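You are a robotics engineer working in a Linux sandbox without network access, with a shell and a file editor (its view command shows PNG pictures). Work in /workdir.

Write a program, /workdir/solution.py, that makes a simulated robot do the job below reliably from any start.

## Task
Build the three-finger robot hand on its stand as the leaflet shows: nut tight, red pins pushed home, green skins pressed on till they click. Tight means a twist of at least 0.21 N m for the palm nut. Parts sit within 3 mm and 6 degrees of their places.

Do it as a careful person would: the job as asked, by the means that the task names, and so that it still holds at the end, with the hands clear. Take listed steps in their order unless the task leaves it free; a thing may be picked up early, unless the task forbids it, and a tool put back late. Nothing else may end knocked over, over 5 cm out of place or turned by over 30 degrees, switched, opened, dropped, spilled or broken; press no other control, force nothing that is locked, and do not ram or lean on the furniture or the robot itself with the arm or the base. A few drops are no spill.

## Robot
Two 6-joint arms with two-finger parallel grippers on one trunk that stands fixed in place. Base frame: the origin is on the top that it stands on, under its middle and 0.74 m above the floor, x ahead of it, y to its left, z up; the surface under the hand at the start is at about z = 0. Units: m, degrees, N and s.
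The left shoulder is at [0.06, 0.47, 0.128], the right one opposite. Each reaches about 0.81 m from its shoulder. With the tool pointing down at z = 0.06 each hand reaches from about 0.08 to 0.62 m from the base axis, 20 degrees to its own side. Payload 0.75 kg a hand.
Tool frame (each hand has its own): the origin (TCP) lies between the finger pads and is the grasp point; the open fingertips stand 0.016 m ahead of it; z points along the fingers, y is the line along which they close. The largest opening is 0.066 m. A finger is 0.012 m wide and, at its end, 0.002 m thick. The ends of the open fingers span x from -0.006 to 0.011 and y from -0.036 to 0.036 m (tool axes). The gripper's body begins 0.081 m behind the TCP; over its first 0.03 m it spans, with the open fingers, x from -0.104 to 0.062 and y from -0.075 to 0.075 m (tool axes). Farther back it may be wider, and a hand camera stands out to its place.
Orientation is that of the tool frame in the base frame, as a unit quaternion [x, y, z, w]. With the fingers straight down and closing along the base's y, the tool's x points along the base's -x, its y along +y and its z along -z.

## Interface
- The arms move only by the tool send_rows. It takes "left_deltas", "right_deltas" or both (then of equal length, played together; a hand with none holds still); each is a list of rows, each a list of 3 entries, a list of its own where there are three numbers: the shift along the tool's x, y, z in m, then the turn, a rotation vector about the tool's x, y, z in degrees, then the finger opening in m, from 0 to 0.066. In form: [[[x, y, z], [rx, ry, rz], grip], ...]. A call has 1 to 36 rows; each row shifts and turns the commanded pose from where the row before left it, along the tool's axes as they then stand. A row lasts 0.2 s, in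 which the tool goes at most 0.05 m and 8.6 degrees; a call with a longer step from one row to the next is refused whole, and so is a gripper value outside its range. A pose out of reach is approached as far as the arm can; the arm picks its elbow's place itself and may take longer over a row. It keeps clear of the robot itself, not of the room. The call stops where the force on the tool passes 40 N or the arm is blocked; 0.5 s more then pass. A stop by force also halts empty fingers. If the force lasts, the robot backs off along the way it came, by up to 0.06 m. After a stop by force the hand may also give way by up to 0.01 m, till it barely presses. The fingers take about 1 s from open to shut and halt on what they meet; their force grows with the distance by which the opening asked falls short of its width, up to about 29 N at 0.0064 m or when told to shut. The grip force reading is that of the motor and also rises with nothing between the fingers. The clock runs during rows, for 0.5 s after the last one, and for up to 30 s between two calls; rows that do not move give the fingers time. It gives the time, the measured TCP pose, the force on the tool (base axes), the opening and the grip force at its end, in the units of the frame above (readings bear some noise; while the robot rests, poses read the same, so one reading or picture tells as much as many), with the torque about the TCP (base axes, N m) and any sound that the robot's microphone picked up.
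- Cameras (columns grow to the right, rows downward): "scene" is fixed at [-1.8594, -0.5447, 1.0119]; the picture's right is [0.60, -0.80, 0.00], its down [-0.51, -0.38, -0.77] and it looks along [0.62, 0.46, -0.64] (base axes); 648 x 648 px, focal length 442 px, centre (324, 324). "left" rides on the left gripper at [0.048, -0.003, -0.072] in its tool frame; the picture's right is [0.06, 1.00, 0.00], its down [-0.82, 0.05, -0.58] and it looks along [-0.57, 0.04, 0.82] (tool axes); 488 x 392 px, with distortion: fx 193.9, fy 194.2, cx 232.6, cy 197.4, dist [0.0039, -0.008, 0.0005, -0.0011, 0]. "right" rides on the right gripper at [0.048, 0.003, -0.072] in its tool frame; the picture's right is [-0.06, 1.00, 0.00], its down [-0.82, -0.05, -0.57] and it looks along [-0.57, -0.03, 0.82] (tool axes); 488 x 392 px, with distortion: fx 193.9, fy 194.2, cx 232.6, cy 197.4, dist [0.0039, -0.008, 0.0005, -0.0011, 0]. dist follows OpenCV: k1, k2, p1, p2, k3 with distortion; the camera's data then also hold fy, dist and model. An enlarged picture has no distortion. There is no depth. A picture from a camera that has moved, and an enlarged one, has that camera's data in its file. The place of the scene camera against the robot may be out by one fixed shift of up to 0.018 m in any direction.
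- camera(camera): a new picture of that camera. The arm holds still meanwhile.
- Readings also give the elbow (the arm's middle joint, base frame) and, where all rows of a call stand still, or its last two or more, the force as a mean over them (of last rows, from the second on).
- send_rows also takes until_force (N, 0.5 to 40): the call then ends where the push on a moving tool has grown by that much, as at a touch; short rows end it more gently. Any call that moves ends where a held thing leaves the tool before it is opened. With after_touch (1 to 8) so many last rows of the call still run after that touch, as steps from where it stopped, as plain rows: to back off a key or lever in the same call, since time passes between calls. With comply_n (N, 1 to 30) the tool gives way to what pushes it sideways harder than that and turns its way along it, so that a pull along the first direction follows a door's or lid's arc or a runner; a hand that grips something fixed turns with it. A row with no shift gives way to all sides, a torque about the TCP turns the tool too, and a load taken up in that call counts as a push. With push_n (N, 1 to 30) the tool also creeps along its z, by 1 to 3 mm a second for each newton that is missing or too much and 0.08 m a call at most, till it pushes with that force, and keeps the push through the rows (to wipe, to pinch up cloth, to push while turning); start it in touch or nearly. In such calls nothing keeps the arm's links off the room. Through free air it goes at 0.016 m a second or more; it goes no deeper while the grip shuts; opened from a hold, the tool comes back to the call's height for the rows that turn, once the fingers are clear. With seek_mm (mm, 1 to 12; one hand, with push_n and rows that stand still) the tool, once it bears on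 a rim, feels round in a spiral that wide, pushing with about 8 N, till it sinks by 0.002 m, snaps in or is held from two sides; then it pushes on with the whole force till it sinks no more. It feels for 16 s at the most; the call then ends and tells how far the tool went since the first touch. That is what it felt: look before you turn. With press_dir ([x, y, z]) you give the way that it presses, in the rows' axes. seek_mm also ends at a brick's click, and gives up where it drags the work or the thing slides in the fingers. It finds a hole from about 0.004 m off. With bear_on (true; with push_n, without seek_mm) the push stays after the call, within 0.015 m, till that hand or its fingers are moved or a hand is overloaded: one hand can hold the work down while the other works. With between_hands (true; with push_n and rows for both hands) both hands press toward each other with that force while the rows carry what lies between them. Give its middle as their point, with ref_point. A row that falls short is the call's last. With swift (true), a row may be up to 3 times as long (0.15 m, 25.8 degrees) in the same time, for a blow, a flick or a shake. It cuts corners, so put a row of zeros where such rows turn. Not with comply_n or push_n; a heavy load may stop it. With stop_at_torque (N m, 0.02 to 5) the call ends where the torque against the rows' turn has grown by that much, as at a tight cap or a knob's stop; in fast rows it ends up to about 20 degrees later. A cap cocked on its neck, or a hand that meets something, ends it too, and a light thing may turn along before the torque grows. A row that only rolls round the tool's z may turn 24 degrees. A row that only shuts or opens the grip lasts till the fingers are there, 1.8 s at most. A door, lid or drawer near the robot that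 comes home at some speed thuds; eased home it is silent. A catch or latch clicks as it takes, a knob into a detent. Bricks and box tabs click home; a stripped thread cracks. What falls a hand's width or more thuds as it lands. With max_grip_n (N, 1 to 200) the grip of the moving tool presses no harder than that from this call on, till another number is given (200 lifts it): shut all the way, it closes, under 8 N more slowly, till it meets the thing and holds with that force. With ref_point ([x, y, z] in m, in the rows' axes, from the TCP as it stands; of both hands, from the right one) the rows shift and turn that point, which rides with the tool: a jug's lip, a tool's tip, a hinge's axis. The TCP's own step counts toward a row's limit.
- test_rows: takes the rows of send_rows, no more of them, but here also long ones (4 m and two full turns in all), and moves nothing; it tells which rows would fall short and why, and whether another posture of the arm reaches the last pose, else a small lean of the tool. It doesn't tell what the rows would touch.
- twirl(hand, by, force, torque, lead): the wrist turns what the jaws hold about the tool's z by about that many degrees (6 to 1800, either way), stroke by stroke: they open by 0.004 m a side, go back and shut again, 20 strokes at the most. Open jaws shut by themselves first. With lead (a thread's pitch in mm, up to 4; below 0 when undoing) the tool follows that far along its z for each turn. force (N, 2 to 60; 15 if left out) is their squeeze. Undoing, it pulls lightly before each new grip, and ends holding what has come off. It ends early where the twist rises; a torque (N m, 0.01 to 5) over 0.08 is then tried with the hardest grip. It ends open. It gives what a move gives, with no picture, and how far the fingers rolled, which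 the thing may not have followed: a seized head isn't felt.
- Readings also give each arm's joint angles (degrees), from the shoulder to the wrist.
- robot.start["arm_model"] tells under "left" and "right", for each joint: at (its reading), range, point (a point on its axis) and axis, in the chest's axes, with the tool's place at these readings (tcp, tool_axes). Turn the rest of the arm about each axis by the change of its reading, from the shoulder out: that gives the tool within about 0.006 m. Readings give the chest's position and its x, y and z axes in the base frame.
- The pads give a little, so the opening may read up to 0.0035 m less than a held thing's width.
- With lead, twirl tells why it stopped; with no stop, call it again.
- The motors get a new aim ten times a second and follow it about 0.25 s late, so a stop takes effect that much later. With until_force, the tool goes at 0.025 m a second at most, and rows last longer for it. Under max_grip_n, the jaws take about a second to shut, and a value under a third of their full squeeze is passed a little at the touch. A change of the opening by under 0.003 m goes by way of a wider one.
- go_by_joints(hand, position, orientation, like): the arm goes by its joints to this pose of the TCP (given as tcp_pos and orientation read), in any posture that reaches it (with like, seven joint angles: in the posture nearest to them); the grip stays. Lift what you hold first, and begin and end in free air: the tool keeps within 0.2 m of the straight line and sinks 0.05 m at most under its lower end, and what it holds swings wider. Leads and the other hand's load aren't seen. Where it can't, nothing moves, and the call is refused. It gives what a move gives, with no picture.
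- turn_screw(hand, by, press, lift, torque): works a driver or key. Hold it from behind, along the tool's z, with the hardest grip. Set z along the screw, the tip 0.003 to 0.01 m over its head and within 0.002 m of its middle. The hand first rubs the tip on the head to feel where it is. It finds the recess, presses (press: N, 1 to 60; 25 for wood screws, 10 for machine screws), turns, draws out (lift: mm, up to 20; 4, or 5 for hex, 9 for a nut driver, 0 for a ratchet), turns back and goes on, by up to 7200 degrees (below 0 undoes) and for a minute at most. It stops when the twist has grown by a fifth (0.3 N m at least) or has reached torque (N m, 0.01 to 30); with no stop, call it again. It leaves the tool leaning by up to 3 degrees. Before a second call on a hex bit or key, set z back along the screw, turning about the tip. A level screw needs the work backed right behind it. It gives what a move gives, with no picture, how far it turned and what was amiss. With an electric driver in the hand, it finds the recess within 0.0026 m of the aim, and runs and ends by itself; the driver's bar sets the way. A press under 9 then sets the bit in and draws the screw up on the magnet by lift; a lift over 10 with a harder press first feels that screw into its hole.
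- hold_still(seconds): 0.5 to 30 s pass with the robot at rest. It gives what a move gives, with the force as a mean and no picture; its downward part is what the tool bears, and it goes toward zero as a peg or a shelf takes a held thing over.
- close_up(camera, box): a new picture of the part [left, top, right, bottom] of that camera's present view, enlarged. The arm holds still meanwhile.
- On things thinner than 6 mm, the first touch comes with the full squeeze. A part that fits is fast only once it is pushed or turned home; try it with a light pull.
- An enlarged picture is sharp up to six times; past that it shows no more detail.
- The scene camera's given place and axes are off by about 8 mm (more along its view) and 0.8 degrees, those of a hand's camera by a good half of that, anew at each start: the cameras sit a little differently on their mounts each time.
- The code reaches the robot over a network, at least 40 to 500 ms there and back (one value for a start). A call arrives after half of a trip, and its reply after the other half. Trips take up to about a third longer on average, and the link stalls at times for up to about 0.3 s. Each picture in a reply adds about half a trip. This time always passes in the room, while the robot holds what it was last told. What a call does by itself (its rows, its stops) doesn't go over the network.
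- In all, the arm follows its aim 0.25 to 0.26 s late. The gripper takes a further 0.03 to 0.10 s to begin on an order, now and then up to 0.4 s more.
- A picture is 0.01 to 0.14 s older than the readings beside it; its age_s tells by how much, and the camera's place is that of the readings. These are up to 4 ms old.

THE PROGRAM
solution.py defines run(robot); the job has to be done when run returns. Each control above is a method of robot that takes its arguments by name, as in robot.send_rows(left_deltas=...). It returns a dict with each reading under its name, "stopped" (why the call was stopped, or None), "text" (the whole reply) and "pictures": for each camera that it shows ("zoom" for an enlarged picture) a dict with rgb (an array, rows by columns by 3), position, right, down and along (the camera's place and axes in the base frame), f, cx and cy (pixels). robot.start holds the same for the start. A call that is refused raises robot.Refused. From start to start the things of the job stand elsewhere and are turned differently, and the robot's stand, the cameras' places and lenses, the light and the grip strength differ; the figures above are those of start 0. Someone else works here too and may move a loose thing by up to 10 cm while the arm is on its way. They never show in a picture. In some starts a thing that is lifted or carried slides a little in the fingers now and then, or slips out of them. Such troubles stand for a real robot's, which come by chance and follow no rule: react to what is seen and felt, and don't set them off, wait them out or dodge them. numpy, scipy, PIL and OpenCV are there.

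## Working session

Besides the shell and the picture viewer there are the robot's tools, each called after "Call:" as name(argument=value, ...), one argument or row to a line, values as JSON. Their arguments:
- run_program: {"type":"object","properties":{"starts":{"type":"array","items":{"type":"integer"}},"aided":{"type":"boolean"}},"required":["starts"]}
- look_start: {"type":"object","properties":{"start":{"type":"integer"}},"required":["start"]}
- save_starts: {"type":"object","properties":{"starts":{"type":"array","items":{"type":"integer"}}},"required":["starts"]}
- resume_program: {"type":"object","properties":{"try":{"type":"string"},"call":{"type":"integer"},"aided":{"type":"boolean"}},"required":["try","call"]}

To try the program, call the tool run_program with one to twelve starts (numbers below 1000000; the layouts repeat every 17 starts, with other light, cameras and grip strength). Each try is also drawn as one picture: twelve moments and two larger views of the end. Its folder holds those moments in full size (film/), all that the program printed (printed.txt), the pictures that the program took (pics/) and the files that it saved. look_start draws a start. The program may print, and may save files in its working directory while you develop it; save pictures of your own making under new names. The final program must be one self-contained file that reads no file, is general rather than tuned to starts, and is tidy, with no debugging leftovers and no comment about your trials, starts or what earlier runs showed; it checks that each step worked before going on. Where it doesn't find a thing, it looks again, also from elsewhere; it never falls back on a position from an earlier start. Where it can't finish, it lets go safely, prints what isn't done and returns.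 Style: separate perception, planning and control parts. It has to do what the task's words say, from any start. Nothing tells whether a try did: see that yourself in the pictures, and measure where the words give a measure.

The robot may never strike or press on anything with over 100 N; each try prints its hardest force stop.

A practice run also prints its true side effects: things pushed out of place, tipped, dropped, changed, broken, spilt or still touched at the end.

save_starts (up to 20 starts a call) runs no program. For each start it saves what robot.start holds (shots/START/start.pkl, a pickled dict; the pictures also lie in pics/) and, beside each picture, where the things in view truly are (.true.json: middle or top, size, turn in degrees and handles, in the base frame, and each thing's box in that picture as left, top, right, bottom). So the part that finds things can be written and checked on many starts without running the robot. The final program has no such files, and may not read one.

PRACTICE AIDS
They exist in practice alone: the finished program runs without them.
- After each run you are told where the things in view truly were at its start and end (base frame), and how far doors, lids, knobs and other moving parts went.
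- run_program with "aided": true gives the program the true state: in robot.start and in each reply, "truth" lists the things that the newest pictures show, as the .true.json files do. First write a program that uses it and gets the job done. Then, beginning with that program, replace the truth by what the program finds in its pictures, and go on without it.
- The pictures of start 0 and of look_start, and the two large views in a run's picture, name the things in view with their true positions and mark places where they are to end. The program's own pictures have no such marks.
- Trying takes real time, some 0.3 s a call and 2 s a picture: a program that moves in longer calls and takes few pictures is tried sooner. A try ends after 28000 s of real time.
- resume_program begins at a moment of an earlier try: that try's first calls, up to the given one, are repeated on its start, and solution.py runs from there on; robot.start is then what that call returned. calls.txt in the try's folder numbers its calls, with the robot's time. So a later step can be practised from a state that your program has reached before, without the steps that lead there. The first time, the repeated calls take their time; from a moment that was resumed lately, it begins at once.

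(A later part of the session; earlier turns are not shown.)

Call:
run_program(
  starts=[0],
  aided=true,
)

```text
start 0: the program ran to its end; ended at 12 s after 10 calls; force stops 0; side effects: none; picture: runs/002_start0/film.png
truly, at the start (base frame, m): palm stand middle [0.183, -0.051, 0.042], turned -82.0 degrees; palm cover middle [0.128, 0.25, 0.019], turned -93.0 degrees; knuckle middle [0.03, 0.283, 0.028], turned -93.0 degrees; finger link middle [0.2, -0.202, 0.042], turned -91.0 degrees; hinge pin middle [0.143, -0.201, 0.014], turned -91.0 degrees; knuckle middle [0.027, 0.217, 0.028], turned -93.0 degrees; finger link middle [0.199, -0.264, 0.042], turned -91.0 degrees; hinge pin middle [0.142, -0.263, 0.014], turned -91.0 degrees; knuckle middle [0.024, 0.151, 0.028], turned -93.0 degrees; finger link middle [0.197, -0.326, 0.042], turned -91.0 degrees; hinge pin middle [0.14, -0.325, 0.014], turned -91.0 degrees; fingertip skin middle [0.043, -0.26, 0.02], turned -91.0 degrees; fingertip skin middle [0.041, -0.322, 0.02], turned -91.0 degrees; backdrop cloth middle [0.324, 0.408, 0.02], its own corners [[0.223, 0.483, 0.005], [0.269, 0.387, 0.001], [0.374, 0.317, 0.001], [0.364, 0.528, 0.001]], 28% lying open; robot hand leaflet middle [0.451, -0.154, 0.133], turned -108.0 degrees; finger kit board middle [0.119, -0.262, 0.015], turned -91.0 degrees
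truly, at the end (base frame, m): palm stand middle [0.183, -0.051, 0.042], turned -82.0 degrees; palm cover middle [0.128, 0.25, 0.019], turned -93.0 degrees; knuckle middle [0.03, 0.283, 0.028], turned -93.0 degrees; finger link middle [0.2, -0.202, 0.042], turned -91.0 degrees; hinge pin middle [0.143, -0.201, 0.014], turned -91.0 degrees; sensor core middle [0.088, -0.199, 0.026], turned -91.0 degrees; knuckle middle [0.027, 0.217, 0.028], turned -93.0 degrees; finger link middle [0.199, -0.264, 0.042], turned -91.0 degrees; hinge pin middle [0.142, -0.263, 0.014], turned -91.0 degrees; sensor core middle [0.087, -0.261, 0.026], turned -91.0 degrees; knuckle middle [0.024, 0.151, 0.028], turned -93.0 degrees; finger link middle [0.197, -0.326, 0.042], turned -91.0 degrees; hinge pin middle [0.14, -0.325, 0.014], turned -91.0 degrees; sensor core middle [0.085, -0.323, 0.026], turned -91.0 degrees; palm nut middle [0.14, 0.144, 0.014], turned -93.0 degrees; fingertip skin middle [0.044, -0.198, 0.02], turned -91.0 degrees
075]), 'down': array([0.6256, 0.1788, 0.7594]), 'along': array([ 0.7269,  0.2196, -0.6506]), 'f': 309.4, 'cx': 213.6, 'cy': 323.0, 'age_s': 0.038, 'rgb': (392, 488, 3)}
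clock: 4.3
left_tcp_pos: [0.396, 0.4705, 0.2042]
left_orientation: [0.003, 1.0, 0.003, -0.004]
left_force: [-0.3, 0.4, -0.1]
left_torque: [-0.05, -0.02, -0.02]
left_finger_gap: 0.066
left_grasp_force: 0.2
left_joint angles: [0.1, -3.9, 0.0, 99.1, -0.3, 85.3, -0.3]
left_elbow: [0.0987, 0.4699, 0.431]
right_tcp_pos: [0.1529, -0.2569, 0.1634]
right_orientation: [-0.17, 0.965, -0.033, -0.199]
right_force: [-0.1, 0.8, 3.0]
right_torque: [0.16, -0.21, -0.06]
right_finger_gap: 0.066
right_grasp_force: 0.0
right_joint angles: [54.9, -10.3, 0.0, 117.2, 13.4, 92.4, 33.2]
right_elbow: [0.0631, -0.4659, 0.434]
right joints allow a turn about the tool's z of: [140.0, -200.0]
chest position: [-0.0, -0.0001, 0.1278]
chest axes: [[1.0, 0.0, 0.0], [0.0, 1.0, 0.0], [0.0, 0.0, 1.0]]
[]
clock: 6.8
left_tcp_pos: [0.396, 0.4704, 0.2042]
left_orientation: [0.003, 1.0, 0.003, -0.004]
left_force: [0.1, 0.3, 0.8]
left_torque: [0.0, 0.02, -0.05]
left_finger_gap: 0.066
left_grasp_force: 0.1
left_joint angles: [0.1, -3.9, 0.0, 99.1, -0.3, 85.3, -0.3]
left_elbow: [0.0987, 0.4699, 0.431]
right_tcp_pos: [0.1892, -0.0833, 0.1979]
right_orientation: [-0.555, 0.803, -0.124, -0.177]
right_force: [-5.3, -13.2, -4.9]
right_torque: [0.16, -0.02, -0.03]
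right_finger_gap: 0.066
right_grasp_force: 0.0
right_joint angles: [71.2, 27.8, 0.0, 59.6, 0.7, 117.6, 2.0]
right_elbow: [0.1221, -0.2879, 0.366]
right joints allow a turn about the tool's z of: [170.0, -170.0]
chest position: [-0.0, -0.0001, 0.1278]
chest axes: [[1.0, 0.0, 0.0], [0.0, 1.0, 0.0], [0.0, 0.0, 1.0]]
[]
clock: 10.6
left_tcp_pos: [0.1229, 0.2234, 0.1576]
left_orientation: [0.554, 0.803, 0.133, -0.172]
left_force: [-2.2, 6.8, -2.2]
left_torque: [-0.15, -0.15, -0.03]
left_finger_gap: 0.066
left_grasp_force: 0.2
left_joint angles: [74.8, -1.2, 0.0, 108.8, 1.1, 97.5, 5.4]
left_elbow: [0.074, 0.4189, 0.4291]
right_tcp_pos: [0.1901, -0.0817, 0.1982]
right_orientation: [-0.556, 0.802, -0.125, -0.176]
right_force: [-3.8, -10.9, -3.7]
right_torque: [0.17, 0.01, 0.0]
right_finger_gap: 0.066
right_grasp_force: 0.1
right_joint angles: [71.3, 28.2, 0.0, 59.0, 0.5, 117.8, 1.9]
right_elbow: [0.1219, -0.286, 0.3639]
left joints allow a turn about the tool's z of: [180.0, -170.0]
chest position: [-0.0, -0.0001, 0.1278]
chest axes: [[1.0, 0.0, 0.0], [0.0, 1.0, 0.0], [0.0, 0.0, 1.0]]
[]
```

```bash
cd /workdir; ls -R runs | head -60; cat runs/002_start0/calls.txt; head -70 runs/002_start0/printed.txt
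```

```text
runs:
002_start0

runs/002_start0:
calls.txt
film
film.png
pics
printed.txt
solution.py

runs/002_start0/film:
00_0s.png
01_0s.png
02_0s.png
03_7s.png
04_7s.png
05_7s.png
06_7s.png
07_7s.png
08_7s.png
09_12s.png
10_12s.png
11_12s.png

runs/002_start0/pics:
000_left.json
000_left.png
000_right.json
000_right.png
000_scene.json
000_scene.png
002_right.json
002_right.png
003_zoom.json
003_zoom.png
005_right.json
005_right.png
008_right.json
008_right.png
010_left.json
010_left.png
011_zoom.json
011_zoom.png
1 1.7 s send_rows
2 1.9 s camera
3 2.4 s close_up
4 4.3 s send_rows
5 4.5 s camera
6 6.8 s send_rows
7 7.1 s camera
8 10.6 s send_rows
9 10.9 s camera
10 11.3 s close_up
clock: 1.7
left_tcp_pos: [0.396, 0.4707, 0.2041]
left_orientation: [0.003, 1.0, 0.003, -0.004]
left_force: [0.9, 0.6, 1.0]
left_torque: [-0.05, 0.05, -0.03]
left_finger_gap: 0.066
left_grasp_force: 0.0
left_joint angles: [0.1, -3.9, 0.0, 99.1, -0.3, 85.3, -0.3]
left_elbow: [0.0987, 0.4699, 0.431]
right_tcp_pos: [0.2503, -0.2477, 0.2481]
right_orientation: [-0.169, 0.978, 0.016, 0.12]
right_force: [5.8, 7.1, 4.8]
right_torque: [-0.12, 0.14, 0.02]
right_finger_gap: 0.066
right_grasp_force: 0.2
right_joint angles: [55.3, -20.0, 0.0, 107.7, -8.6, 81.3, 36.1]
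right_elbow: [0.0339, -0.5079, 0.4299]
right joints allow a turn about the tool's z of: [140.0, -210.0]
chest position: [-0.0, -0.0001, 0.1278]
chest axes: [[1.0, 0.0, 0.0], [0.0, 1.0, 0.0], [0.0, 0.0, 1.0]]
[]
taken dict_keys(['stopped', 'text', 'taken', 'truth', 'pictures'])
1.60 times; it has an f, cx and cy of its own {'position': array([ 0.188 , -0.2663,  0.3048]), 'right': array([-0.2831,  0.959 ,  0.0075]), 'down': array([0.6256, 0.1788, 0.7594]), 'along': array([ 0.7269,  0.2196, -0.6506]), 'f': 309.4, 'cx': 213.6, 'cy': 323.0, 'age_s': 0.038, 'rgb': (392, 488, 3)}
clock: 4.3
left_tcp_pos: [0.396, 0.4705, 0.2042]
left_orientation: [0.003, 1.0, 0.003, -0.004]
left_force: [-0.3, 0.4, -0.1]
left_torque: [-0.05, -0.02, -0.02]
left_finger_gap: 0.066
left_grasp_force: 0.2
left_joint angles: [0.1, -3.9, 0.0, 99.1, -0.3, 85.3, -0.3]
left_elbow: [0.0987, 0.4699, 0.431]
right_tcp_pos: [0.1529, -0.2569, 0.1634]
right_orientation: [-0.17, 0.965, -0.033, -0.199]
right_force: [-0.1, 0.8, 3.0]
right_torque: [0.16, -0.21, -0.06]
right_finger_gap: 0.066
right_grasp_force: 0.0
right_joint angles: [54.9, -10.3, 0.0, 117.2, 13.4, 92.4, 33.2]
right_elbow: [0.0631, -0.4659, 0.434]
right joints allow a turn about the tool's z of: [140.0, -200.0]
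chest position: [-0.0, -0.0001, 0.1278]
chest axes: [[1.0, 0.0, 0.0], [0.0, 1.0, 0.0], [0.0, 0.0, 1.0]]
[]
clock: 6.8
left_tcp_pos: [0.396, 0.4704, 0.2042]
left_orientation: [0.003, 1.0, 0.003, -0.004]
left_force: [0.1, 0.3, 0.8]
left_torque: [0.0, 0.02, -0.05]
left_finger_gap: 0.066
left_grasp_force: 0.1
left_joint angles: [0.1, -3.9, 0.0, 99.1, -0.3, 85.3, -0.3]
left_elbow: [0.0987, 0.4699, 0.431]
right_tcp_pos: [0.1892, -0.0833, 0.1979]
right_orientation: [-0.555, 0.803, -0.124, -0.177]
right_force: [-5.3, -13.2, -4.9]
right_torque: [0.16, -0.02, -0.03]
right_finger_gap: 0.066
right_grasp_force: 0.0
right_joint angles: [71.2, 27.8, 0.0, 59.6, 0.7, 117.6, 2.0]
right_elbow: [0.1221, -0.2879, 0.366]
right joints allow a turn about the tool's z of: [170.0, -170.0]
chest position: [-0.0, -0.0001, 0.1278]
chest axes: [[1.0, 0.0, 0.0], [0.0, 1.0, 0.0], [0.0, 0.0, 1.0]]
[]
clock: 10.6
left_tcp_pos: [0.1229, 0.2234, 0.1576]
left_orientation: [0.554, 0.803, 0.133, -0.172]
left_force: [-2.2, 6.8, -2.2]
left_torque: [-0.15, -0.15, -0.03]
```

View /workdir/runs/002_start0/film.png

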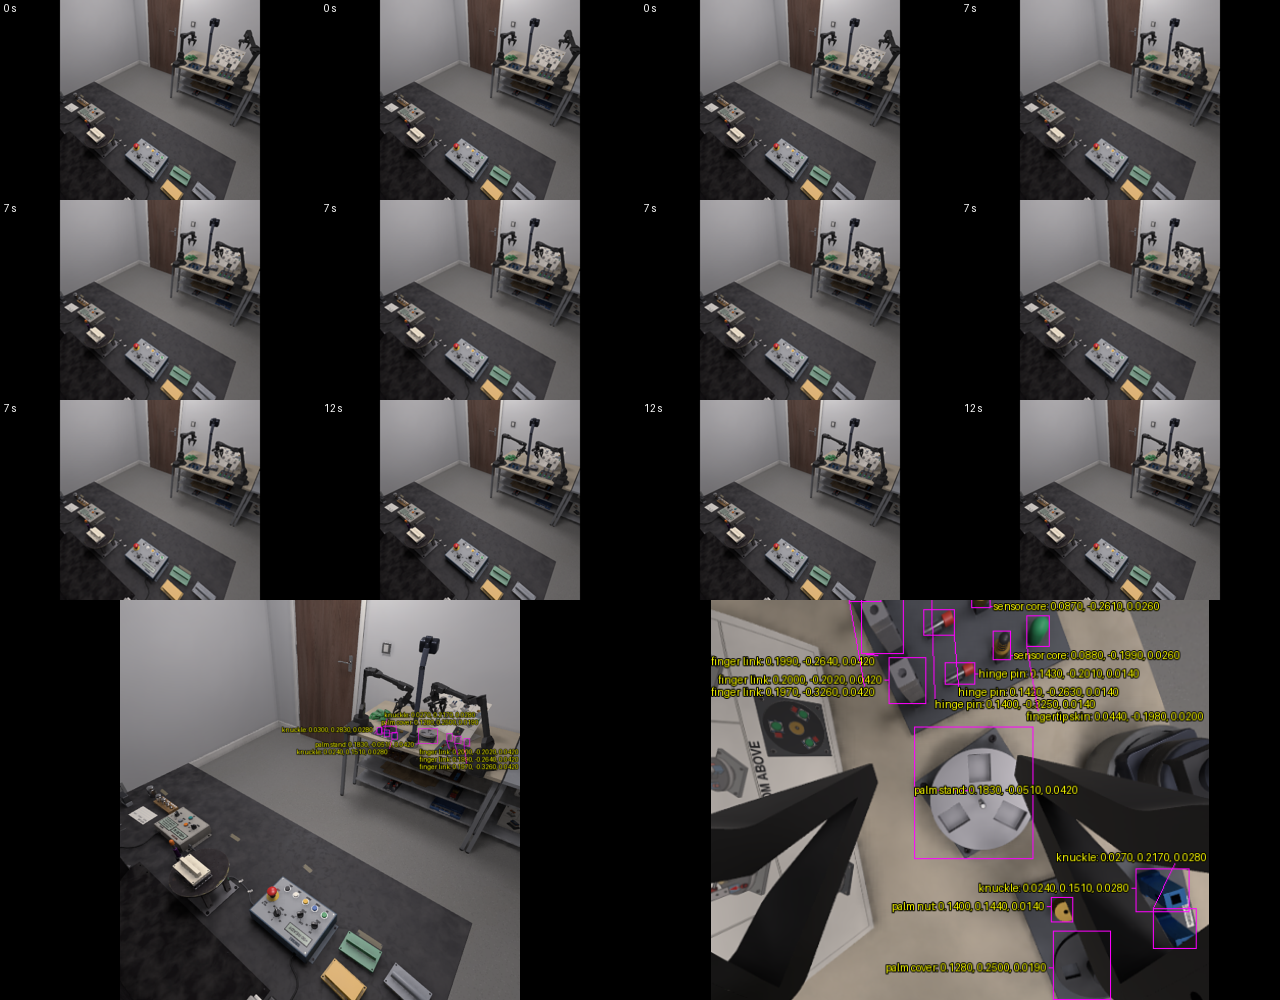

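```bash
cd /workdir; cat > dev/mont.py <<'EOF'
import sys
from PIL import Image, ImageDraw
def mont(files, out, cols=2, scale=1.0, rot=0):
    ims=[Image.open(f).convert('RGB') for f in files]
    ims=[i.rotate(rot) if rot else i for i in ims]
    ims=[i.resize((int(i.width*scale),int(i.height*scale)),Image.LANCZOS) for i in ims]
    w=max(i.width for i in ims);h=max(i.height for i in ims)
    rows=(len(ims)+cols-1)//cols
    M=Image.new('RGB',(w*cols,h*rows))
    for k,(i,f) in enumerate(zip(ims,files)):
        M.paste(i,((k%cols)*w,(k//cols)*h))
        ImageDraw.Draw(M).text(((k%cols)*w+3,(k//cols)*h+3),f.split('/')[-1],fill=(255,255,0))
    M.save(out)
if __name__=='__main__':
    mont(sys.argv[5:],sys.argv[1],int(sys.argv[2]),float(sys.argv[3]),int(sys.argv[4]))
EOF
cd runs/002_start0/pics; python3 /workdir/dev/mont.py /tmp/m.png 2 1.5 180 002_right.png 005_right.png 008_right.png 010_left.png
```

```text
(no output)
```

View /tmp/m.png

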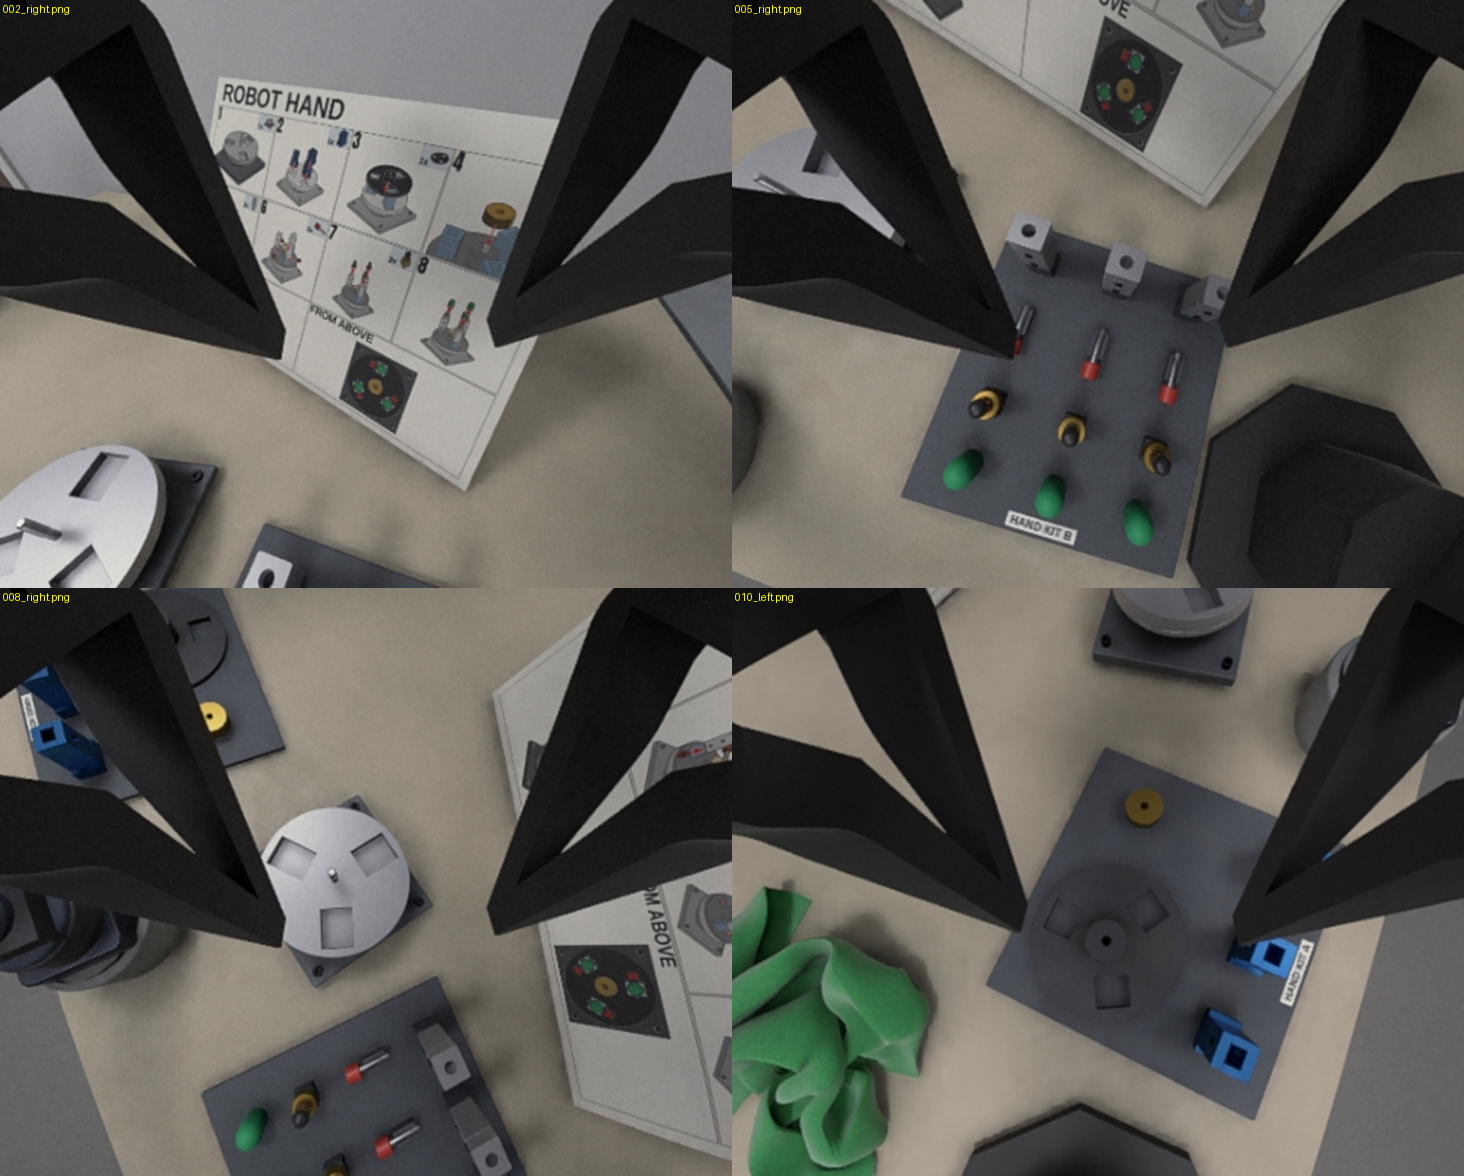

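```bash
cd /workdir; cat > dev/base.py <<'EOF'
import numpy as np, pickle, json
from scipy.spatial.transform import Rotation as Rot
from PIL import Image

def pose(r, hand):
    return np.array(r[hand + "_tcp_pos"]), Rot.from_quat(r[hand + "_orientation"]).as_matrix()

def rows_to(p0, R0, p1, R1, grip, step=0.03, ang=8.0):
    rv = Rot.from_matrix(R0.T @ R1).as_rotvec()
    n = int(max(1, np.ceil(np.linalg.norm(p1 - p0) / step), np.ceil(np.degrees(np.linalg.norm(rv)) / ang)))
    rows = []
    R = R0
    for i in range(n):
        d = R.T @ (p1 - p0) / n
        rows.append([d.tolist(), np.degrees(rv / n).tolist(), grip])
        R = R @ Rot.from_rotvec(rv / n).as_matrix()
    return rows

def down(yaw, pitch=0):
    R = np.array([[-1, 0, 0], [0, 1, 0], [0, 0, -1.]])
    return Rot.from_euler("z", yaw, degrees=True).as_matrix() @ Rot.from_euler("y", pitch, degrees=True).as_matrix() @ R

def proj(pic, P):
    d = np.asarray(P) - pic["position"]
    z = d @ pic["along"]
    return np.array([pic["cx"] + pic["f"] * (d @ pic["right"]) / z, pic["cy"] + pic["f"] * (d @ pic["down"]) / z]).T

class Dev:
    def __init__(s, robot):
        s.robot = robot
        s.last = robot.start
        s.cmd = {h: pose(robot.start, h) for h in ("left", "right")}
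        s.grip = {"left": 0.066, "right": 0.066}
        s.log = []
    def go(s, h, p, R, grip=None, step=0.03, **kw):
        if grip is not None: s.grip[h] = grip
        rows = rows_to(*s.cmd[h], np.array(p, float), R, s.grip[h], step)
        for i in range(0, len(rows), 36):
            r = s.robot.send_rows(**{h + "_deltas": rows[i:i + 36]}, **kw)
        s.cmd[h] = (np.array(p, float), R)
        s.last = r
        pm, Rm = pose(r, h)
        print("go", h, np.round(p, 4), "err mm", np.round((pm - p) * 1000, 1), "deg", np.round(np.degrees(Rot.from_matrix(Rm @ R.T).as_rotvec()), 1), "F", r[h + "_force"], r[h + "_joint angles"], r["stopped"])
        return r
    def look(s, h, target, yaw, elev, dist):
        R = down(yaw, elev - 55.2)
        al = R @ np.array([-0.573, 0, 0.819])
        p = np.array(target) - al * dist - R @ np.array([0.048, 0, -0.072])
        return s.go(h, p, R)
    def cam(s, h):
        r = s.robot.camera(camera=h)
        s.pic = r["pictures"][h]
        return r
    def zoom(s, h, P, k):
        u, v = proj(s.pic, P)
        w, hh = 244 / k, 196 / k
        u = min(max(u, w), 488 - w); v = min(max(v, hh), 392 - hh)
        return s.robot.close_up(camera=h, box=[int(u - w), int(v - hh), int(u + w), int(v + hh)])
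EOF
cat dev/base.py > solution.py; cat >> solution.py <<'EOF'

def run(robot):
    d = Dev(robot)
    d.go("right", [0.27, -0.2, 0.33], down(0))
    d.look("right", [0.451, -0.154, 0.16], -10, 35, 0.27)
    r = d.cam("right")
    print(json.dumps(r["truth"]))
    for v in (140, 195, 250):
        for u in (150, 205, 260, 315):
            robot.close_up(camera="right", box=[u - 45, v - 36, u + 45, v + 36])
EOF
```

```text
(no output)
```

Call:
run_program(
  starts=[0],
  aided=true,
)

```text
start 0: the program ran to its end; ended at 9 s after 15 calls; force stops 0; side effects: none; picture: runs/003_start0/film.png
truly, at the start (base frame, m): palm stand middle [0.183, -0.051, 0.042], turned -82.0 degrees; palm cover middle [0.128, 0.25, 0.019], turned -93.0 degrees; knuckle middle [0.03, 0.283, 0.028], turned -93.0 degrees; finger link middle [0.2, -0.202, 0.042], turned -91.0 degrees; hinge pin middle [0.143, -0.201, 0.014], turned -91.0 degrees; knuckle middle [0.027, 0.217, 0.028], turned -93.0 degrees; finger link middle [0.199, -0.264, 0.042], turned -91.0 degrees; hinge pin middle [0.142, -0.263, 0.014], turned -91.0 degrees; knuckle middle [0.024, 0.151, 0.028], turned -93.0 degrees; finger link middle [0.197, -0.326, 0.042], turned -91.0 degrees; hinge pin middle [0.14, -0.325, 0.014], turned -91.0 degrees; fingertip skin middle [0.043, -0.26, 0.02], turned -91.0 degrees; fingertip skin middle [0.041, -0.322, 0.02], turned -91.0 degrees; backdrop cloth middle [0.324, 0.408, 0.02], its own corners [[0.223, 0.483, 0.005], [0.269, 0.387, 0.001], [0.374, 0.317, 0.001], [0.364, 0.528, 0.001]], 28% lying open; robot hand leaflet middle [0.451, -0.154, 0.133], turned -108.0 degrees; finger kit board middle [0.119, -0.262, 0.015], turned -91.0 degrees
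truly, at the end (base frame, m): palm stand middle [0.183, -0.051, 0.042], turned -82.0 degrees; palm cover middle [0.128, 0.25, 0.019], turned -93.0 degrees; knuckle middle [0.03, 0.283, 0.028], turned -93.0 degrees; finger link middle [0.2, -0.202, 0.042], turned -91.0 degrees; knuckle middle [0.027, 0.217, 0.028], turned -93.0 degrees; finger link middle [0.199, -0.264, 0.042], turned -91.0 degrees; knuckle middle [0.024, 0.151, 0.028], turned -93.0 degrees; finger link middle [0.197, -0.326, 0.042], turned -91.0 degrees; fingertip skin middle [0.043, -0.26, 0.02], turned -91.0 degrees; fingertip skin middle [0.041, -0.322, 0.02], turned -91.0 degrees; backdrop cloth middle [0.324, 0.408, 0.02], its own corners [[0.223, 0.483, 0.005], [0.269, 0.387, 0.001], [0.374, 0.317, 0.001], [0.364, 0.528, 0.001]], 28% lying open; robot hand leaflet middle [0.451, -0.154, 0.133], turned -108.0 degrees; finger kit board middle [0.119, -0.262, 0.015], turned -91.0 degrees; knuckle kit board middle [0.089, 0.214, 0.008], turned -93.0 degrees
go right [ 0.27 -0.2   0.33] err mm [-3.  -3.3  0.5] deg [-0.5  0.2  0.1] F [-5.2, -7.7, -7.6] [52.3, -0.4, 0.0, 70.6, -0.1, 110.4, 52.1] None
go right [ 0.3017 -0.1277  0.2631] err mm [-1.7 -0.9  5.6] deg [ 0.4 -0.1  0.2] F [0.7, 1.6, 5.0] [64.0, 6.6, 0.0, 76.3, -19.2, 90.8, 72.5] None
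[{"name": "palm stand", "centre": [0.183, -0.051, 0.042], "size": [0.13, 0.13, 0.083], "yaw": -82.0, "tilt": 0, "foot_top_z": [0.0, 0.083]}, {"name": "palm cover", "centre": [0.128, 0.25, 0.019], "size": [0.12, 0.12, 0.023], "yaw": -93.0, "tilt": 0, "foot_top_z": [0.007, 0.03]}, {"name": "knuckle", "centre": [0.03, 0.283, 0.028], "size": [0.03, 0.024, 0.041], "yaw": -93.0, "tilt": 0, "foot_top_z": [0.007, 0.048]}, {"name": "finger link", "centre": [0.2, -0.202, 0.042], "size": [0.022, 0.02, 0.067], "yaw": -91.0, "tilt": 0, "foot_top_z": [0.008, 0.075]}, {"name": "knuckle", "centre": [0.027, 0.217, 0.028], "size": [0.03, 0.024, 0.041], "yaw": -93.0, "tilt": 0, "foot_top_z": [0.007, 0.048]}, {"name": "finger link", "centre": [0.199, -0.264, 0.042], "size": [0.022, 0.02, 0.067], "yaw": -91.0, "tilt": 0, "foot_top_z": [0.008, 0.075]}, {"name": "knuckle", "centre": [0.024, 0.151, 0.028], "size": [0.03, 0.024, 0.041], "yaw": -93.0, "tilt": 0, "foot_top_z": [0.007, 0.048]}, {"name": "finger link", "centre": [0.197, -0.326, 0.042], "size": [0.022, 0.02, 0.067], "yaw": -91.0, "tilt": 0, "foot_top_z": [0.008, 0.075]}, {"name": "fingertip skin", "centre": [0.043, -0.26, 0.02], "size": [0.019, 0.019, 0.027], "yaw": -91.0, "tilt": 0, "foot_top_z": [0.007, 0.034]}, {"name": "fingertip skin", "centre": [0.041, -0.322, 0.02], "size": [0.019, 0.019, 0.027], "yaw": -91.0, "tilt": 0, "foot_top_z": [0.007, 0.034]}, {"name": "backdrop cloth", "centre": [0.324, 0.408, 0.02], "corners": [[0.223, 0.483, 0.005], [0.236, 0.349, 0.008], [0.404, 0.318, 0.012], [0.436, 0.501, 0.025]], "top_z": 0.068, "own_corners": [[0.223, 0.483, 0.005], [0.269, 0.387, 0.001], [0.374, 0.317, 0.001], [0.364, 0.528, 0.001]], "lies_open": 0.28}, {"name": "robot hand leaflet", "centre": [0.451, -0.154, 0.133], "size":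 [0.42, 0.193, 0.265], "yaw": -108.0, "tilt": 0, "foot_top_z": [0.0, 0.265]}, {"name": "finger kit board", "centre": [0.119, -0.262, 0.015], "size": [0.2, 0.22, 0.029], "yaw": -91.0, "tilt": 0, "foot_top_z": [0.0, 0.029]}, {"name": "knuckle kit board", "centre": [0.089, 0.214, 0.008], "size": [0.22, 0.22, 0.015], "yaw": -93.0, "tilt": 0, "foot_top_z": [0.0, 0.015]}]
```

```bash
cd /workdir/runs/003_start0/pics; ls; python3 /workdir/dev/mont.py /tmp/m.png 4 0.9 180 $(ls *zoom.png | sort -r)
```

```text
000_left.json
000_left.png
000_right.json
000_right.png
000_scene.json
000_scene.png
003_right.json
003_right.png
004_zoom.json
004_zoom.png
005_zoom.json
005_zoom.png
006_zoom.json
006_zoom.png
007_zoom.json
007_zoom.png
009_zoom.json
009_zoom.png
010_zoom.json
010_zoom.png
011_zoom.json
011_zoom.png
012_zoom.json
012_zoom.png
013_zoom.json
013_zoom.png
014_zoom.json
014_zoom.png
015_zoom.json
015_zoom.png
016_zoom.json
016_zoom.png
```

View /tmp/m.png

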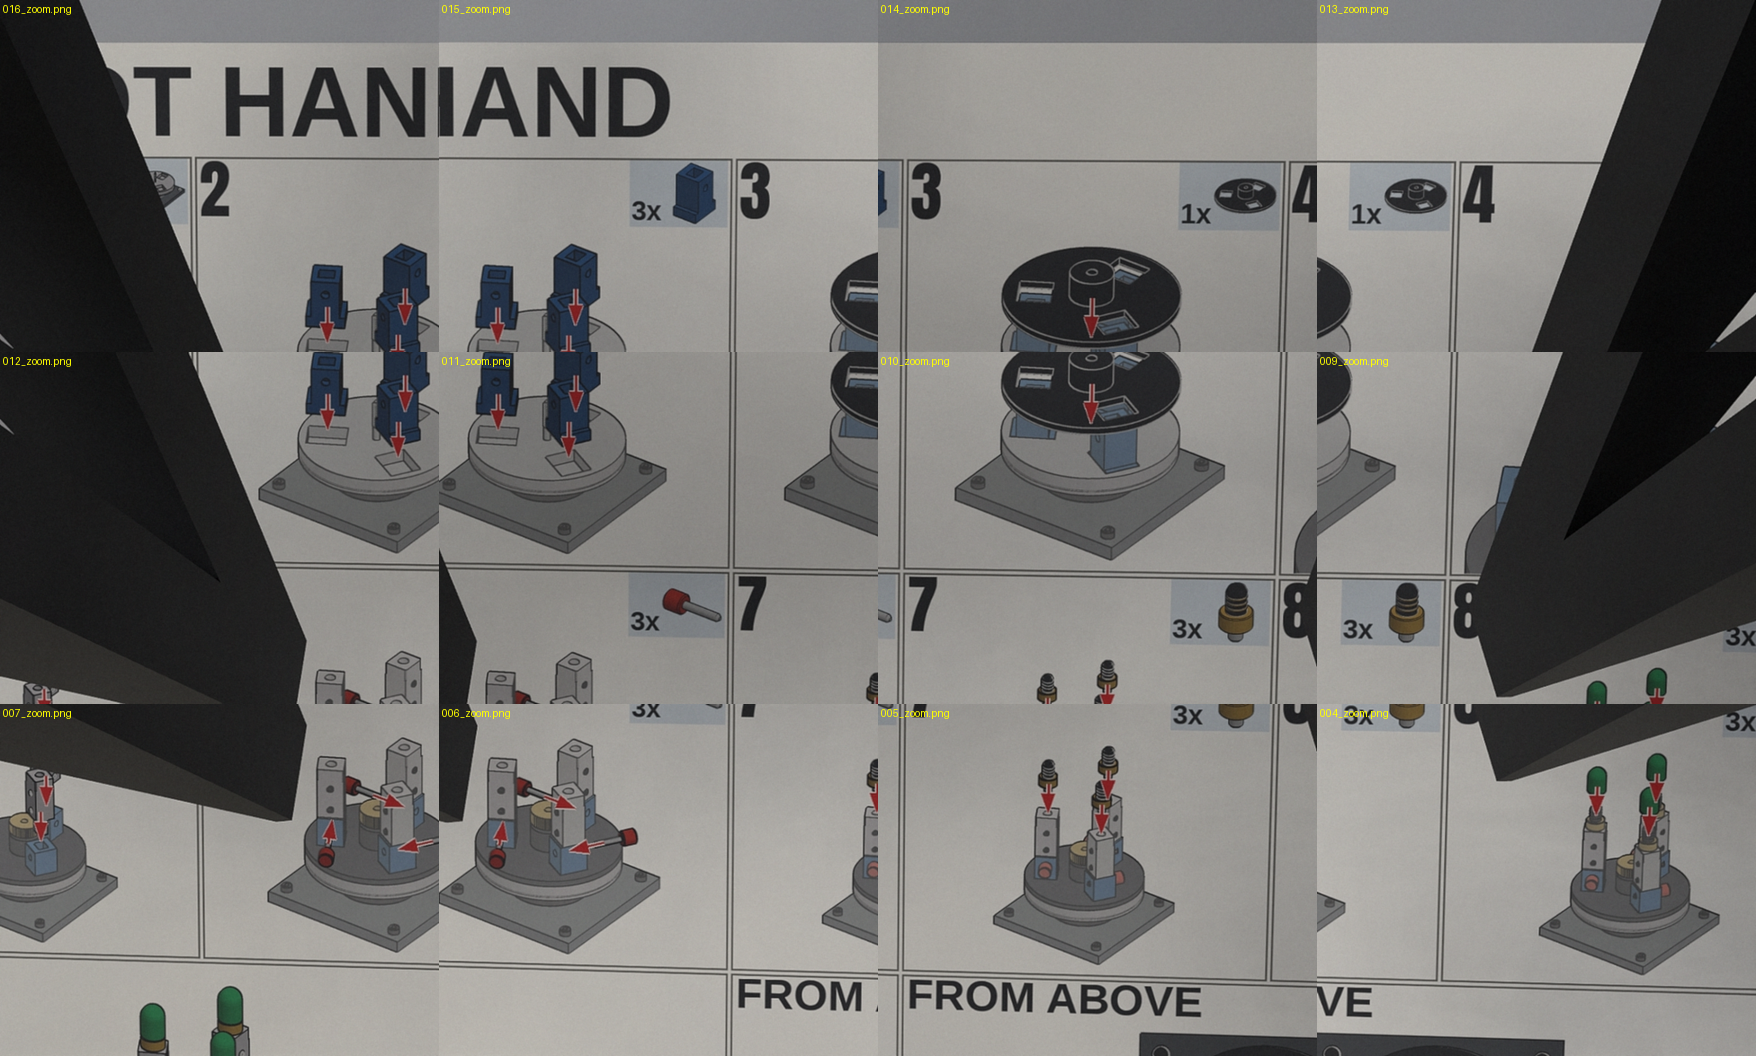

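```bash
cd /workdir; sed -i 's/^        print("go"/        log("go"/' dev/base.py; cat >> dev/base.py <<'EOF'

def log(*a):
    with open("log.txt", "a") as f:
        print(*a, file=f)
EOF
cat dev/base.py > solution.py; cat >> solution.py <<'EOF'

def run(robot):
    d = Dev(robot)
    d.go("right", [0.27, -0.2, 0.33], down(0))
    c = np.array([0.44, -0.15, 0.133]); ex = np.array([-0.309, -0.951, 0]); ey = np.array([0.951, -0.309, 0]) * 0.5 + np.array([0, 0, 0.866])
    for a, b in ((-0.15, 0.075), (0.15, 0.075), (-0.15, -0.01), (-0.1, -0.1), (0.05, -0.1)):
        P = c + a * ex + b * ey
        d.look("right", P + [0, 0, 0.1], -10 + (20 if a < 0 else 0), 25, 0.2)
        d.cam("right")
        d.zoom("right", P, 3.0)
EOF
```

```text
(no output)
```

Call:
run_program(
  starts=[0],
)

```text
start 0: the program ran to its end; ended at 17 s after 16 calls; force stops 0; side effects: none; picture: runs/004_start0/film.png
truly, at the start (base frame, m): palm stand middle [0.183, -0.051, 0.042], turned -82.0 degrees; palm cover middle [0.128, 0.25, 0.019], turned -93.0 degrees; knuckle middle [0.03, 0.283, 0.028], turned -93.0 degrees; finger link middle [0.2, -0.202, 0.042], turned -91.0 degrees; hinge pin middle [0.143, -0.201, 0.014], turned -91.0 degrees; knuckle middle [0.027, 0.217, 0.028], turned -93.0 degrees; finger link middle [0.199, -0.264, 0.042], turned -91.0 degrees; hinge pin middle [0.142, -0.263, 0.014], turned -91.0 degrees; knuckle middle [0.024, 0.151, 0.028], turned -93.0 degrees; finger link middle [0.197, -0.326, 0.042], turned -91.0 degrees; hinge pin middle [0.14, -0.325, 0.014], turned -91.0 degrees; fingertip skin middle [0.043, -0.26, 0.02], turned -91.0 degrees; fingertip skin middle [0.041, -0.322, 0.02], turned -91.0 degrees;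 backdrop cloth middle [0.324, 0.408, 0.02], its own corners [[0.223, 0.483, 0.005], [0.269, 0.387, 0.001], [0.374, 0.317, 0.001], [0.364, 0.528, 0.001]], 28% lying open; robot hand leaflet middle [0.451, -0.154, 0.133], turned -108.0 degrees; finger kit board middle [0.119, -0.262, 0.015], turned -91.0 degrees
truly, at the end (base frame, m): palm stand middle [0.183, -0.051, 0.042], turned -82.0 degrees; palm cover middle [0.128, 0.25, 0.019], turned -93.0 degrees; knuckle middle [0.03, 0.283, 0.028], turned -93.0 degrees; finger link middle [0.2, -0.202, 0.042], turned -91.0 degrees; knuckle middle [0.027, 0.217, 0.028], turned -93.0 degrees; finger link middle [0.199, -0.264, 0.042], turned -91.0 degrees; knuckle middle [0.024, 0.151, 0.028], turned -93.0 degrees; finger link middle [0.197, -0.326, 0.042], turned -91.0 degrees; fingertip skin middle [0.043, -0.26, 0.02], turned -91.0 degrees; fingertip skin middle [0.041, -0.322, 0.02], turned -91.0 degrees; backdrop cloth middle [0.324, 0.408, 0.02], its own corners [[0.223, 0.483, 0.005], [0.269, 0.387, 0.001], [0.374, 0.317, 0.001], [0.364, 0.528, 0.001]], 28% lying open; finger kit board middle [0.119, -0.262, 0.015], turned -91.0 degrees; robot hand leaflet middle [0.451, -0.154, 0.133], turned -108.0 degrees; knuckle kit board middle [0.089, 0.214, 0.008], turned -93.0 degrees
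```

```bash
cd /workdir/runs/004_start0/pics; python3 /workdir/dev/mont.py /tmp/m.png 3 1.2 180 $(ls *zoom.png)
```

```text
(no output)
```

View /tmp/m.png

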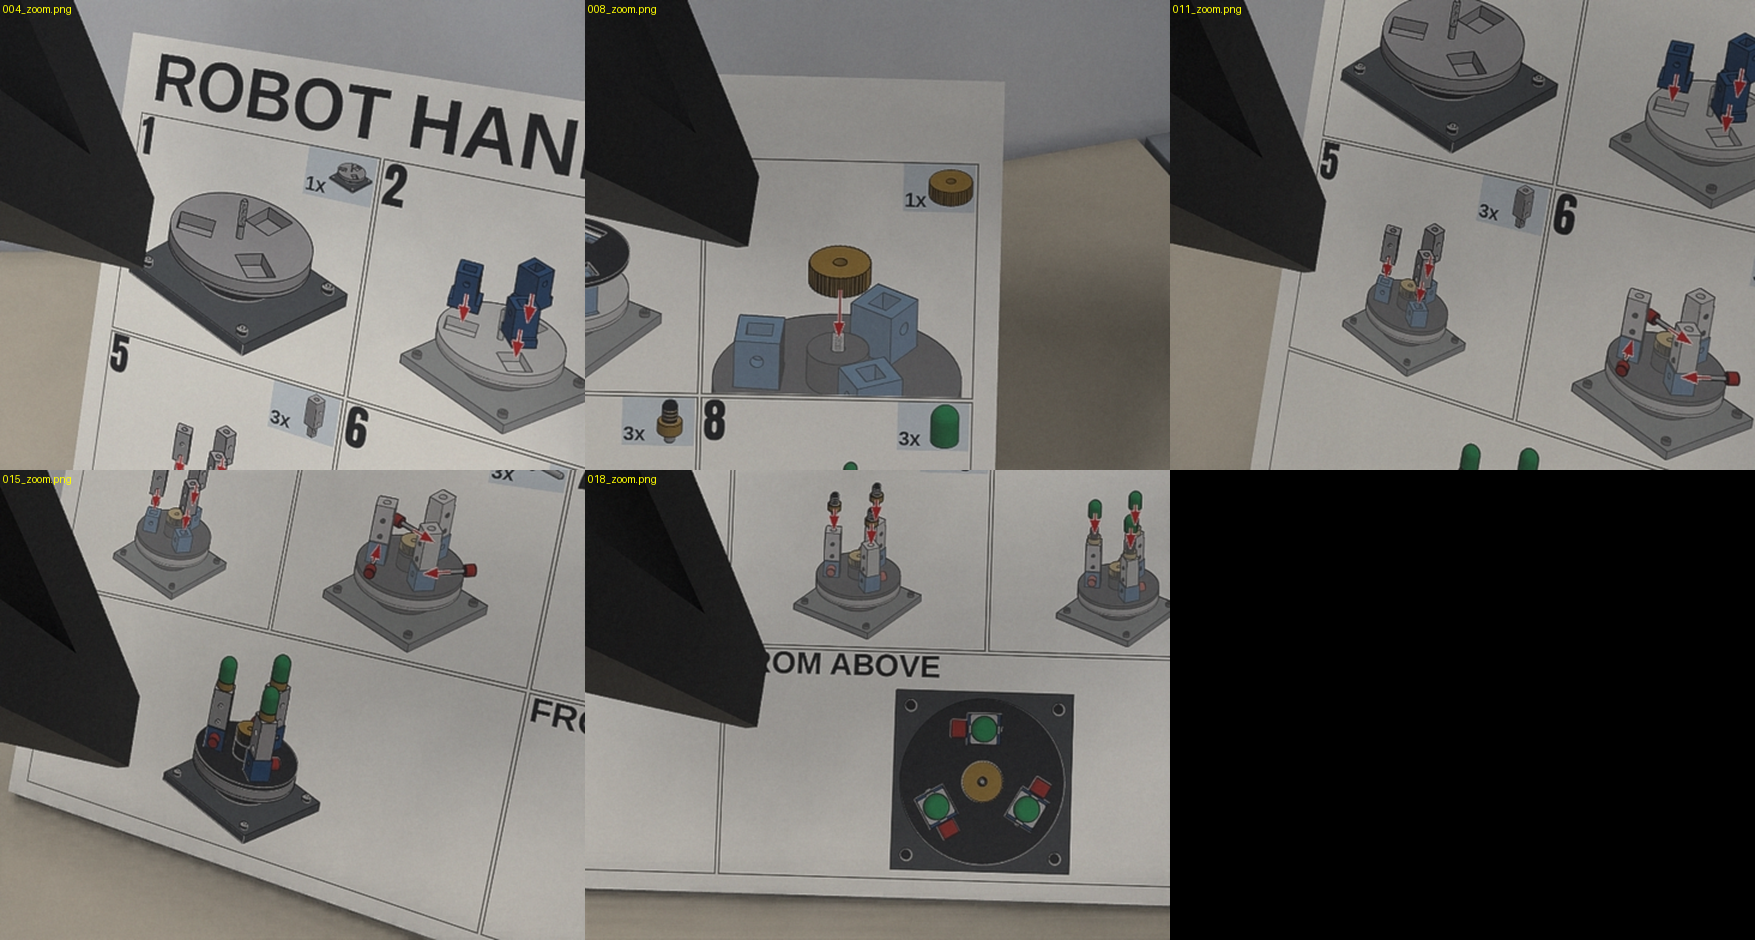

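```bash
cd /workdir; cat dev/base.py > solution.py; cat >> solution.py <<'EOF'

def run(robot):
    d = Dev(robot)
    def shot(h, T, yaw, elev, dist, pts):
        d.look(h, T, yaw, elev, dist)
        d.cam(h)
        for P, k in pts:
            d.zoom(h, P, k)
    link = [0.199, -0.264, 0.042]; pin = [0.142, -0.263, 0.014]; core = [0.087, -0.261, 0.026]; skin = [0.043, -0.26, 0.02]
    stand = [0.183, -0.051, 0.06]
    d.go("right", [0.2, -0.27, 0.25], down(0))
    shot("right", [0.16, -0.263, 0.03], 90, 50, 0.22, [(link, 2.5), (pin, 4), (core, 4), (skin, 4)])
    shot("right", [0.16, -0.263, 0.03], 0, 85, 0.2, [(link, 4), (pin, 4), (core, 4), (skin, 4)])
    shot("right", [0.16, -0.263, 0.03], 150, 50, 0.22, [(link, 2.5), (pin, 4), (core, 4), (skin, 4)])
    shot("right", stand, 70, 45, 0.2, [(stand, 2)])
    shot("right", stand, 70, 80, 0.2, [(stand, 2)])
    d.go("right", [0.25, -0.35, 0.25], down(0))
    kn = [0.027, 0.217, 0.028]; cover = [0.128, 0.25, 0.019]; nut = [0.14, 0.144, 0.014]
    d.go("left", [0.2, 0.3, 0.2], down(-45))
    shot("left", [0.1, 0.217, 0.03], -90, 50, 0.2, [(kn, 3), (cover, 2), (nut, 4)])
    shot("left", [0.07, 0.217, 0.03], -170, 50, 0.2, [(kn, 3), (cover, 2), (nut, 4)])
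    shot("left", [0.05, 0.217, 0.03], -170, 85, 0.2, [(kn, 3), (cover, 2), (nut, 4)])
EOF
```

```text
(no output)
```

Call:
run_program(
  starts=[0],
  aided=true,
)

```text
start 0: the program ran to its end; ended at 42 s after 42 calls; force stops 0; side effects: none; picture: runs/005_start0/film.png
truly, at the start (base frame, m): palm stand middle [0.183, -0.051, 0.042], turned -82.0 degrees; palm cover middle [0.128, 0.25, 0.019], turned -93.0 degrees; knuckle middle [0.03, 0.283, 0.028], turned -93.0 degrees; finger link middle [0.2, -0.202, 0.042], turned -91.0 degrees; hinge pin middle [0.143, -0.201, 0.014], turned -91.0 degrees; knuckle middle [0.027, 0.217, 0.028], turned -93.0 degrees; finger link middle [0.199, -0.264, 0.042], turned -91.0 degrees; hinge pin middle [0.142, -0.263, 0.014], turned -91.0 degrees; knuckle middle [0.024, 0.151, 0.028], turned -93.0 degrees; finger link middle [0.197, -0.326, 0.042], turned -91.0 degrees; hinge pin middle [0.14, -0.325, 0.014], turned -91.0 degrees; fingertip skin middle [0.043, -0.26, 0.02], turned -91.0 degrees; fingertip skin middle [0.041, -0.322, 0.02], turned -91.0 degrees; backdrop cloth middle [0.324, 0.408, 0.02], its own corners [[0.223, 0.483, 0.005], [0.269, 0.387, 0.001], [0.374, 0.317, 0.001], [0.364, 0.528, 0.001]], 28% lying open; robot hand leaflet middle [0.451, -0.154, 0.133], turned -108.0 degrees; finger kit board middle [0.119, -0.262, 0.015], turned -91.0 degrees
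truly, at the end (base frame, m): palm stand middle [0.183, -0.051, 0.042], turned -82.0 degrees; palm cover middle [0.128, 0.25, 0.019], turned -93.0 degrees; knuckle middle [0.03, 0.283, 0.028], turned -93.0 degrees; finger link middle [0.2, -0.202, 0.042], turned -91.0 degrees; hinge pin middle [0.143, -0.201, 0.014], turned -91.0 degrees; knuckle middle [0.027, 0.217, 0.028], turned -93.0 degrees; finger link middle [0.199, -0.264, 0.042], turned -91.0 degrees; hinge pin middle [0.142, -0.263, 0.014], turned -91.0 degrees; knuckle middle [0.024, 0.151, 0.028], turned -93.0 degrees; finger link middle [0.197, -0.326, 0.042], turned -91.0 degrees; hinge pin middle [0.14, -0.325, 0.014], turned -91.0 degrees; palm nut middle [0.14, 0.144, 0.014], turned -93.0 degrees; fingertip skin middle [0.043, -0.26, 0.02], turned -91.0 degrees; fingertip skin middle [0.041, -0.322, 0.02], turned -91.0 degrees; knuckle kit board middle [0.089, 0.214, 0.008], turned -93.0 degrees; finger kit board middle [0.119, -0.262, 0.015], turned -91.0 degrees
```

```bash
cd /workdir/runs/005_start0/; cat log.txt; cd pics; Z=($(ls *zoom.png)); python3 /workdir/dev/mont.py /tmp/m.png 4 0.95 180 ${Z[@]:0:12};  python3 /workdir/dev/mont.py /tmp/m2.png 4 0.95 180 ${Z[@]:12:12}
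```

```text
go right [ 0.2  -0.27  0.25] err mm [ 1.2  2.  -1.1] deg [-1.   0.5  0. ] F [5.6, 6.8, 5.0] [55.2, -20.4, 0.0, 106.9, -0.1, 94.7, 55.1] None
go right [ 0.16   -0.3505  0.1307] err mm [ 1.7  1.4 -0.5] deg [-0.3  0.1 -0.1] F [3.9, 5.9, 4.2] [45.5, -39.9, 0.0, 142.8, 3.7, 73.7, -45.4] None
go right [ 0.1478 -0.263   0.1428] err mm [-1.6 -2.4 -1.2] deg [ 0.3 -0.6  0.5] F [-6.0, -4.6, -1.7] [48.1, -11.3, 0.0, 124.5, 21.3, 87.6, 42.6] None
go right [ 0.2358 -0.3068  0.1307] err mm [-0.   0.9 -3.7] deg [-0.8  0.6 -0.1] F [6.1, 6.4, 1.4] [39.2, -17.1, 0.0, 127.9, 4.8, 71.9, -112.3] None
go right [ 0.155  -0.1279  0.1386] err mm [ 0.6 -3.6 -1.2] deg [-0.3 -0.1  0. ] F [-1.9, -9.1, -2.1] [74.8, -4.9, 0.0, 113.9, -1.1, 61.1, 5.1] None
go right [ 0.1755 -0.0716  0.1713] err mm [-1.5 -0.8 -1.1] deg [ 0.2 -0.6  0. ] F [-5.4, -13.5, -4.2] [73.5, 28.8, 0.0, 63.2, 1.1, 112.5, 3.7] None
go right [ 0.25 -0.35  0.25] err mm [ 0.2  2.6 -2.2] deg [-0.2  0.7  0.3] F [6.1, 4.4, 5.5] [32.6, -24.5, 0.0, 110.3, 0.2, 95.0, 32.2] None
go left [0.2 0.3 0.2] err mm [ 4.1 -0.7 -2.2] deg [ 0.7 -0.5  0.3] F [4.7, -5.4, 2.3] [50.5, -25.4, 0.0, 120.5, -0.8, 85.1, 5.9] None
go left [0.1    0.2916 0.1154] err mm [ 2.9  0.6 -3.7] deg [ 1.  -0.6  0.6] F [2.3, -5.7, 2.2] [76.2, -33.3, 0.0, 142.8, 0.3, 66.2, -13.5] None
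go left [0.1435 0.23   0.1154] err mm [-0.5  2.3 -3.1] deg [ 0.3 -0.8  0.4] F [-2.1, 6.2, -2.3] [67.5, -14.7, 0.0, 128.7, 4.5, 67.2, -103.9] None
go left [0.062  0.2191 0.1428] err mm [ 2.3  3.2 -4. ] deg [ 0.6 -0.3  0.2] F [2.3, 5.8, -2.4] [109.5, -9.5, 0.0, 123.6, -25.9, 83.2, -53.4] None
```

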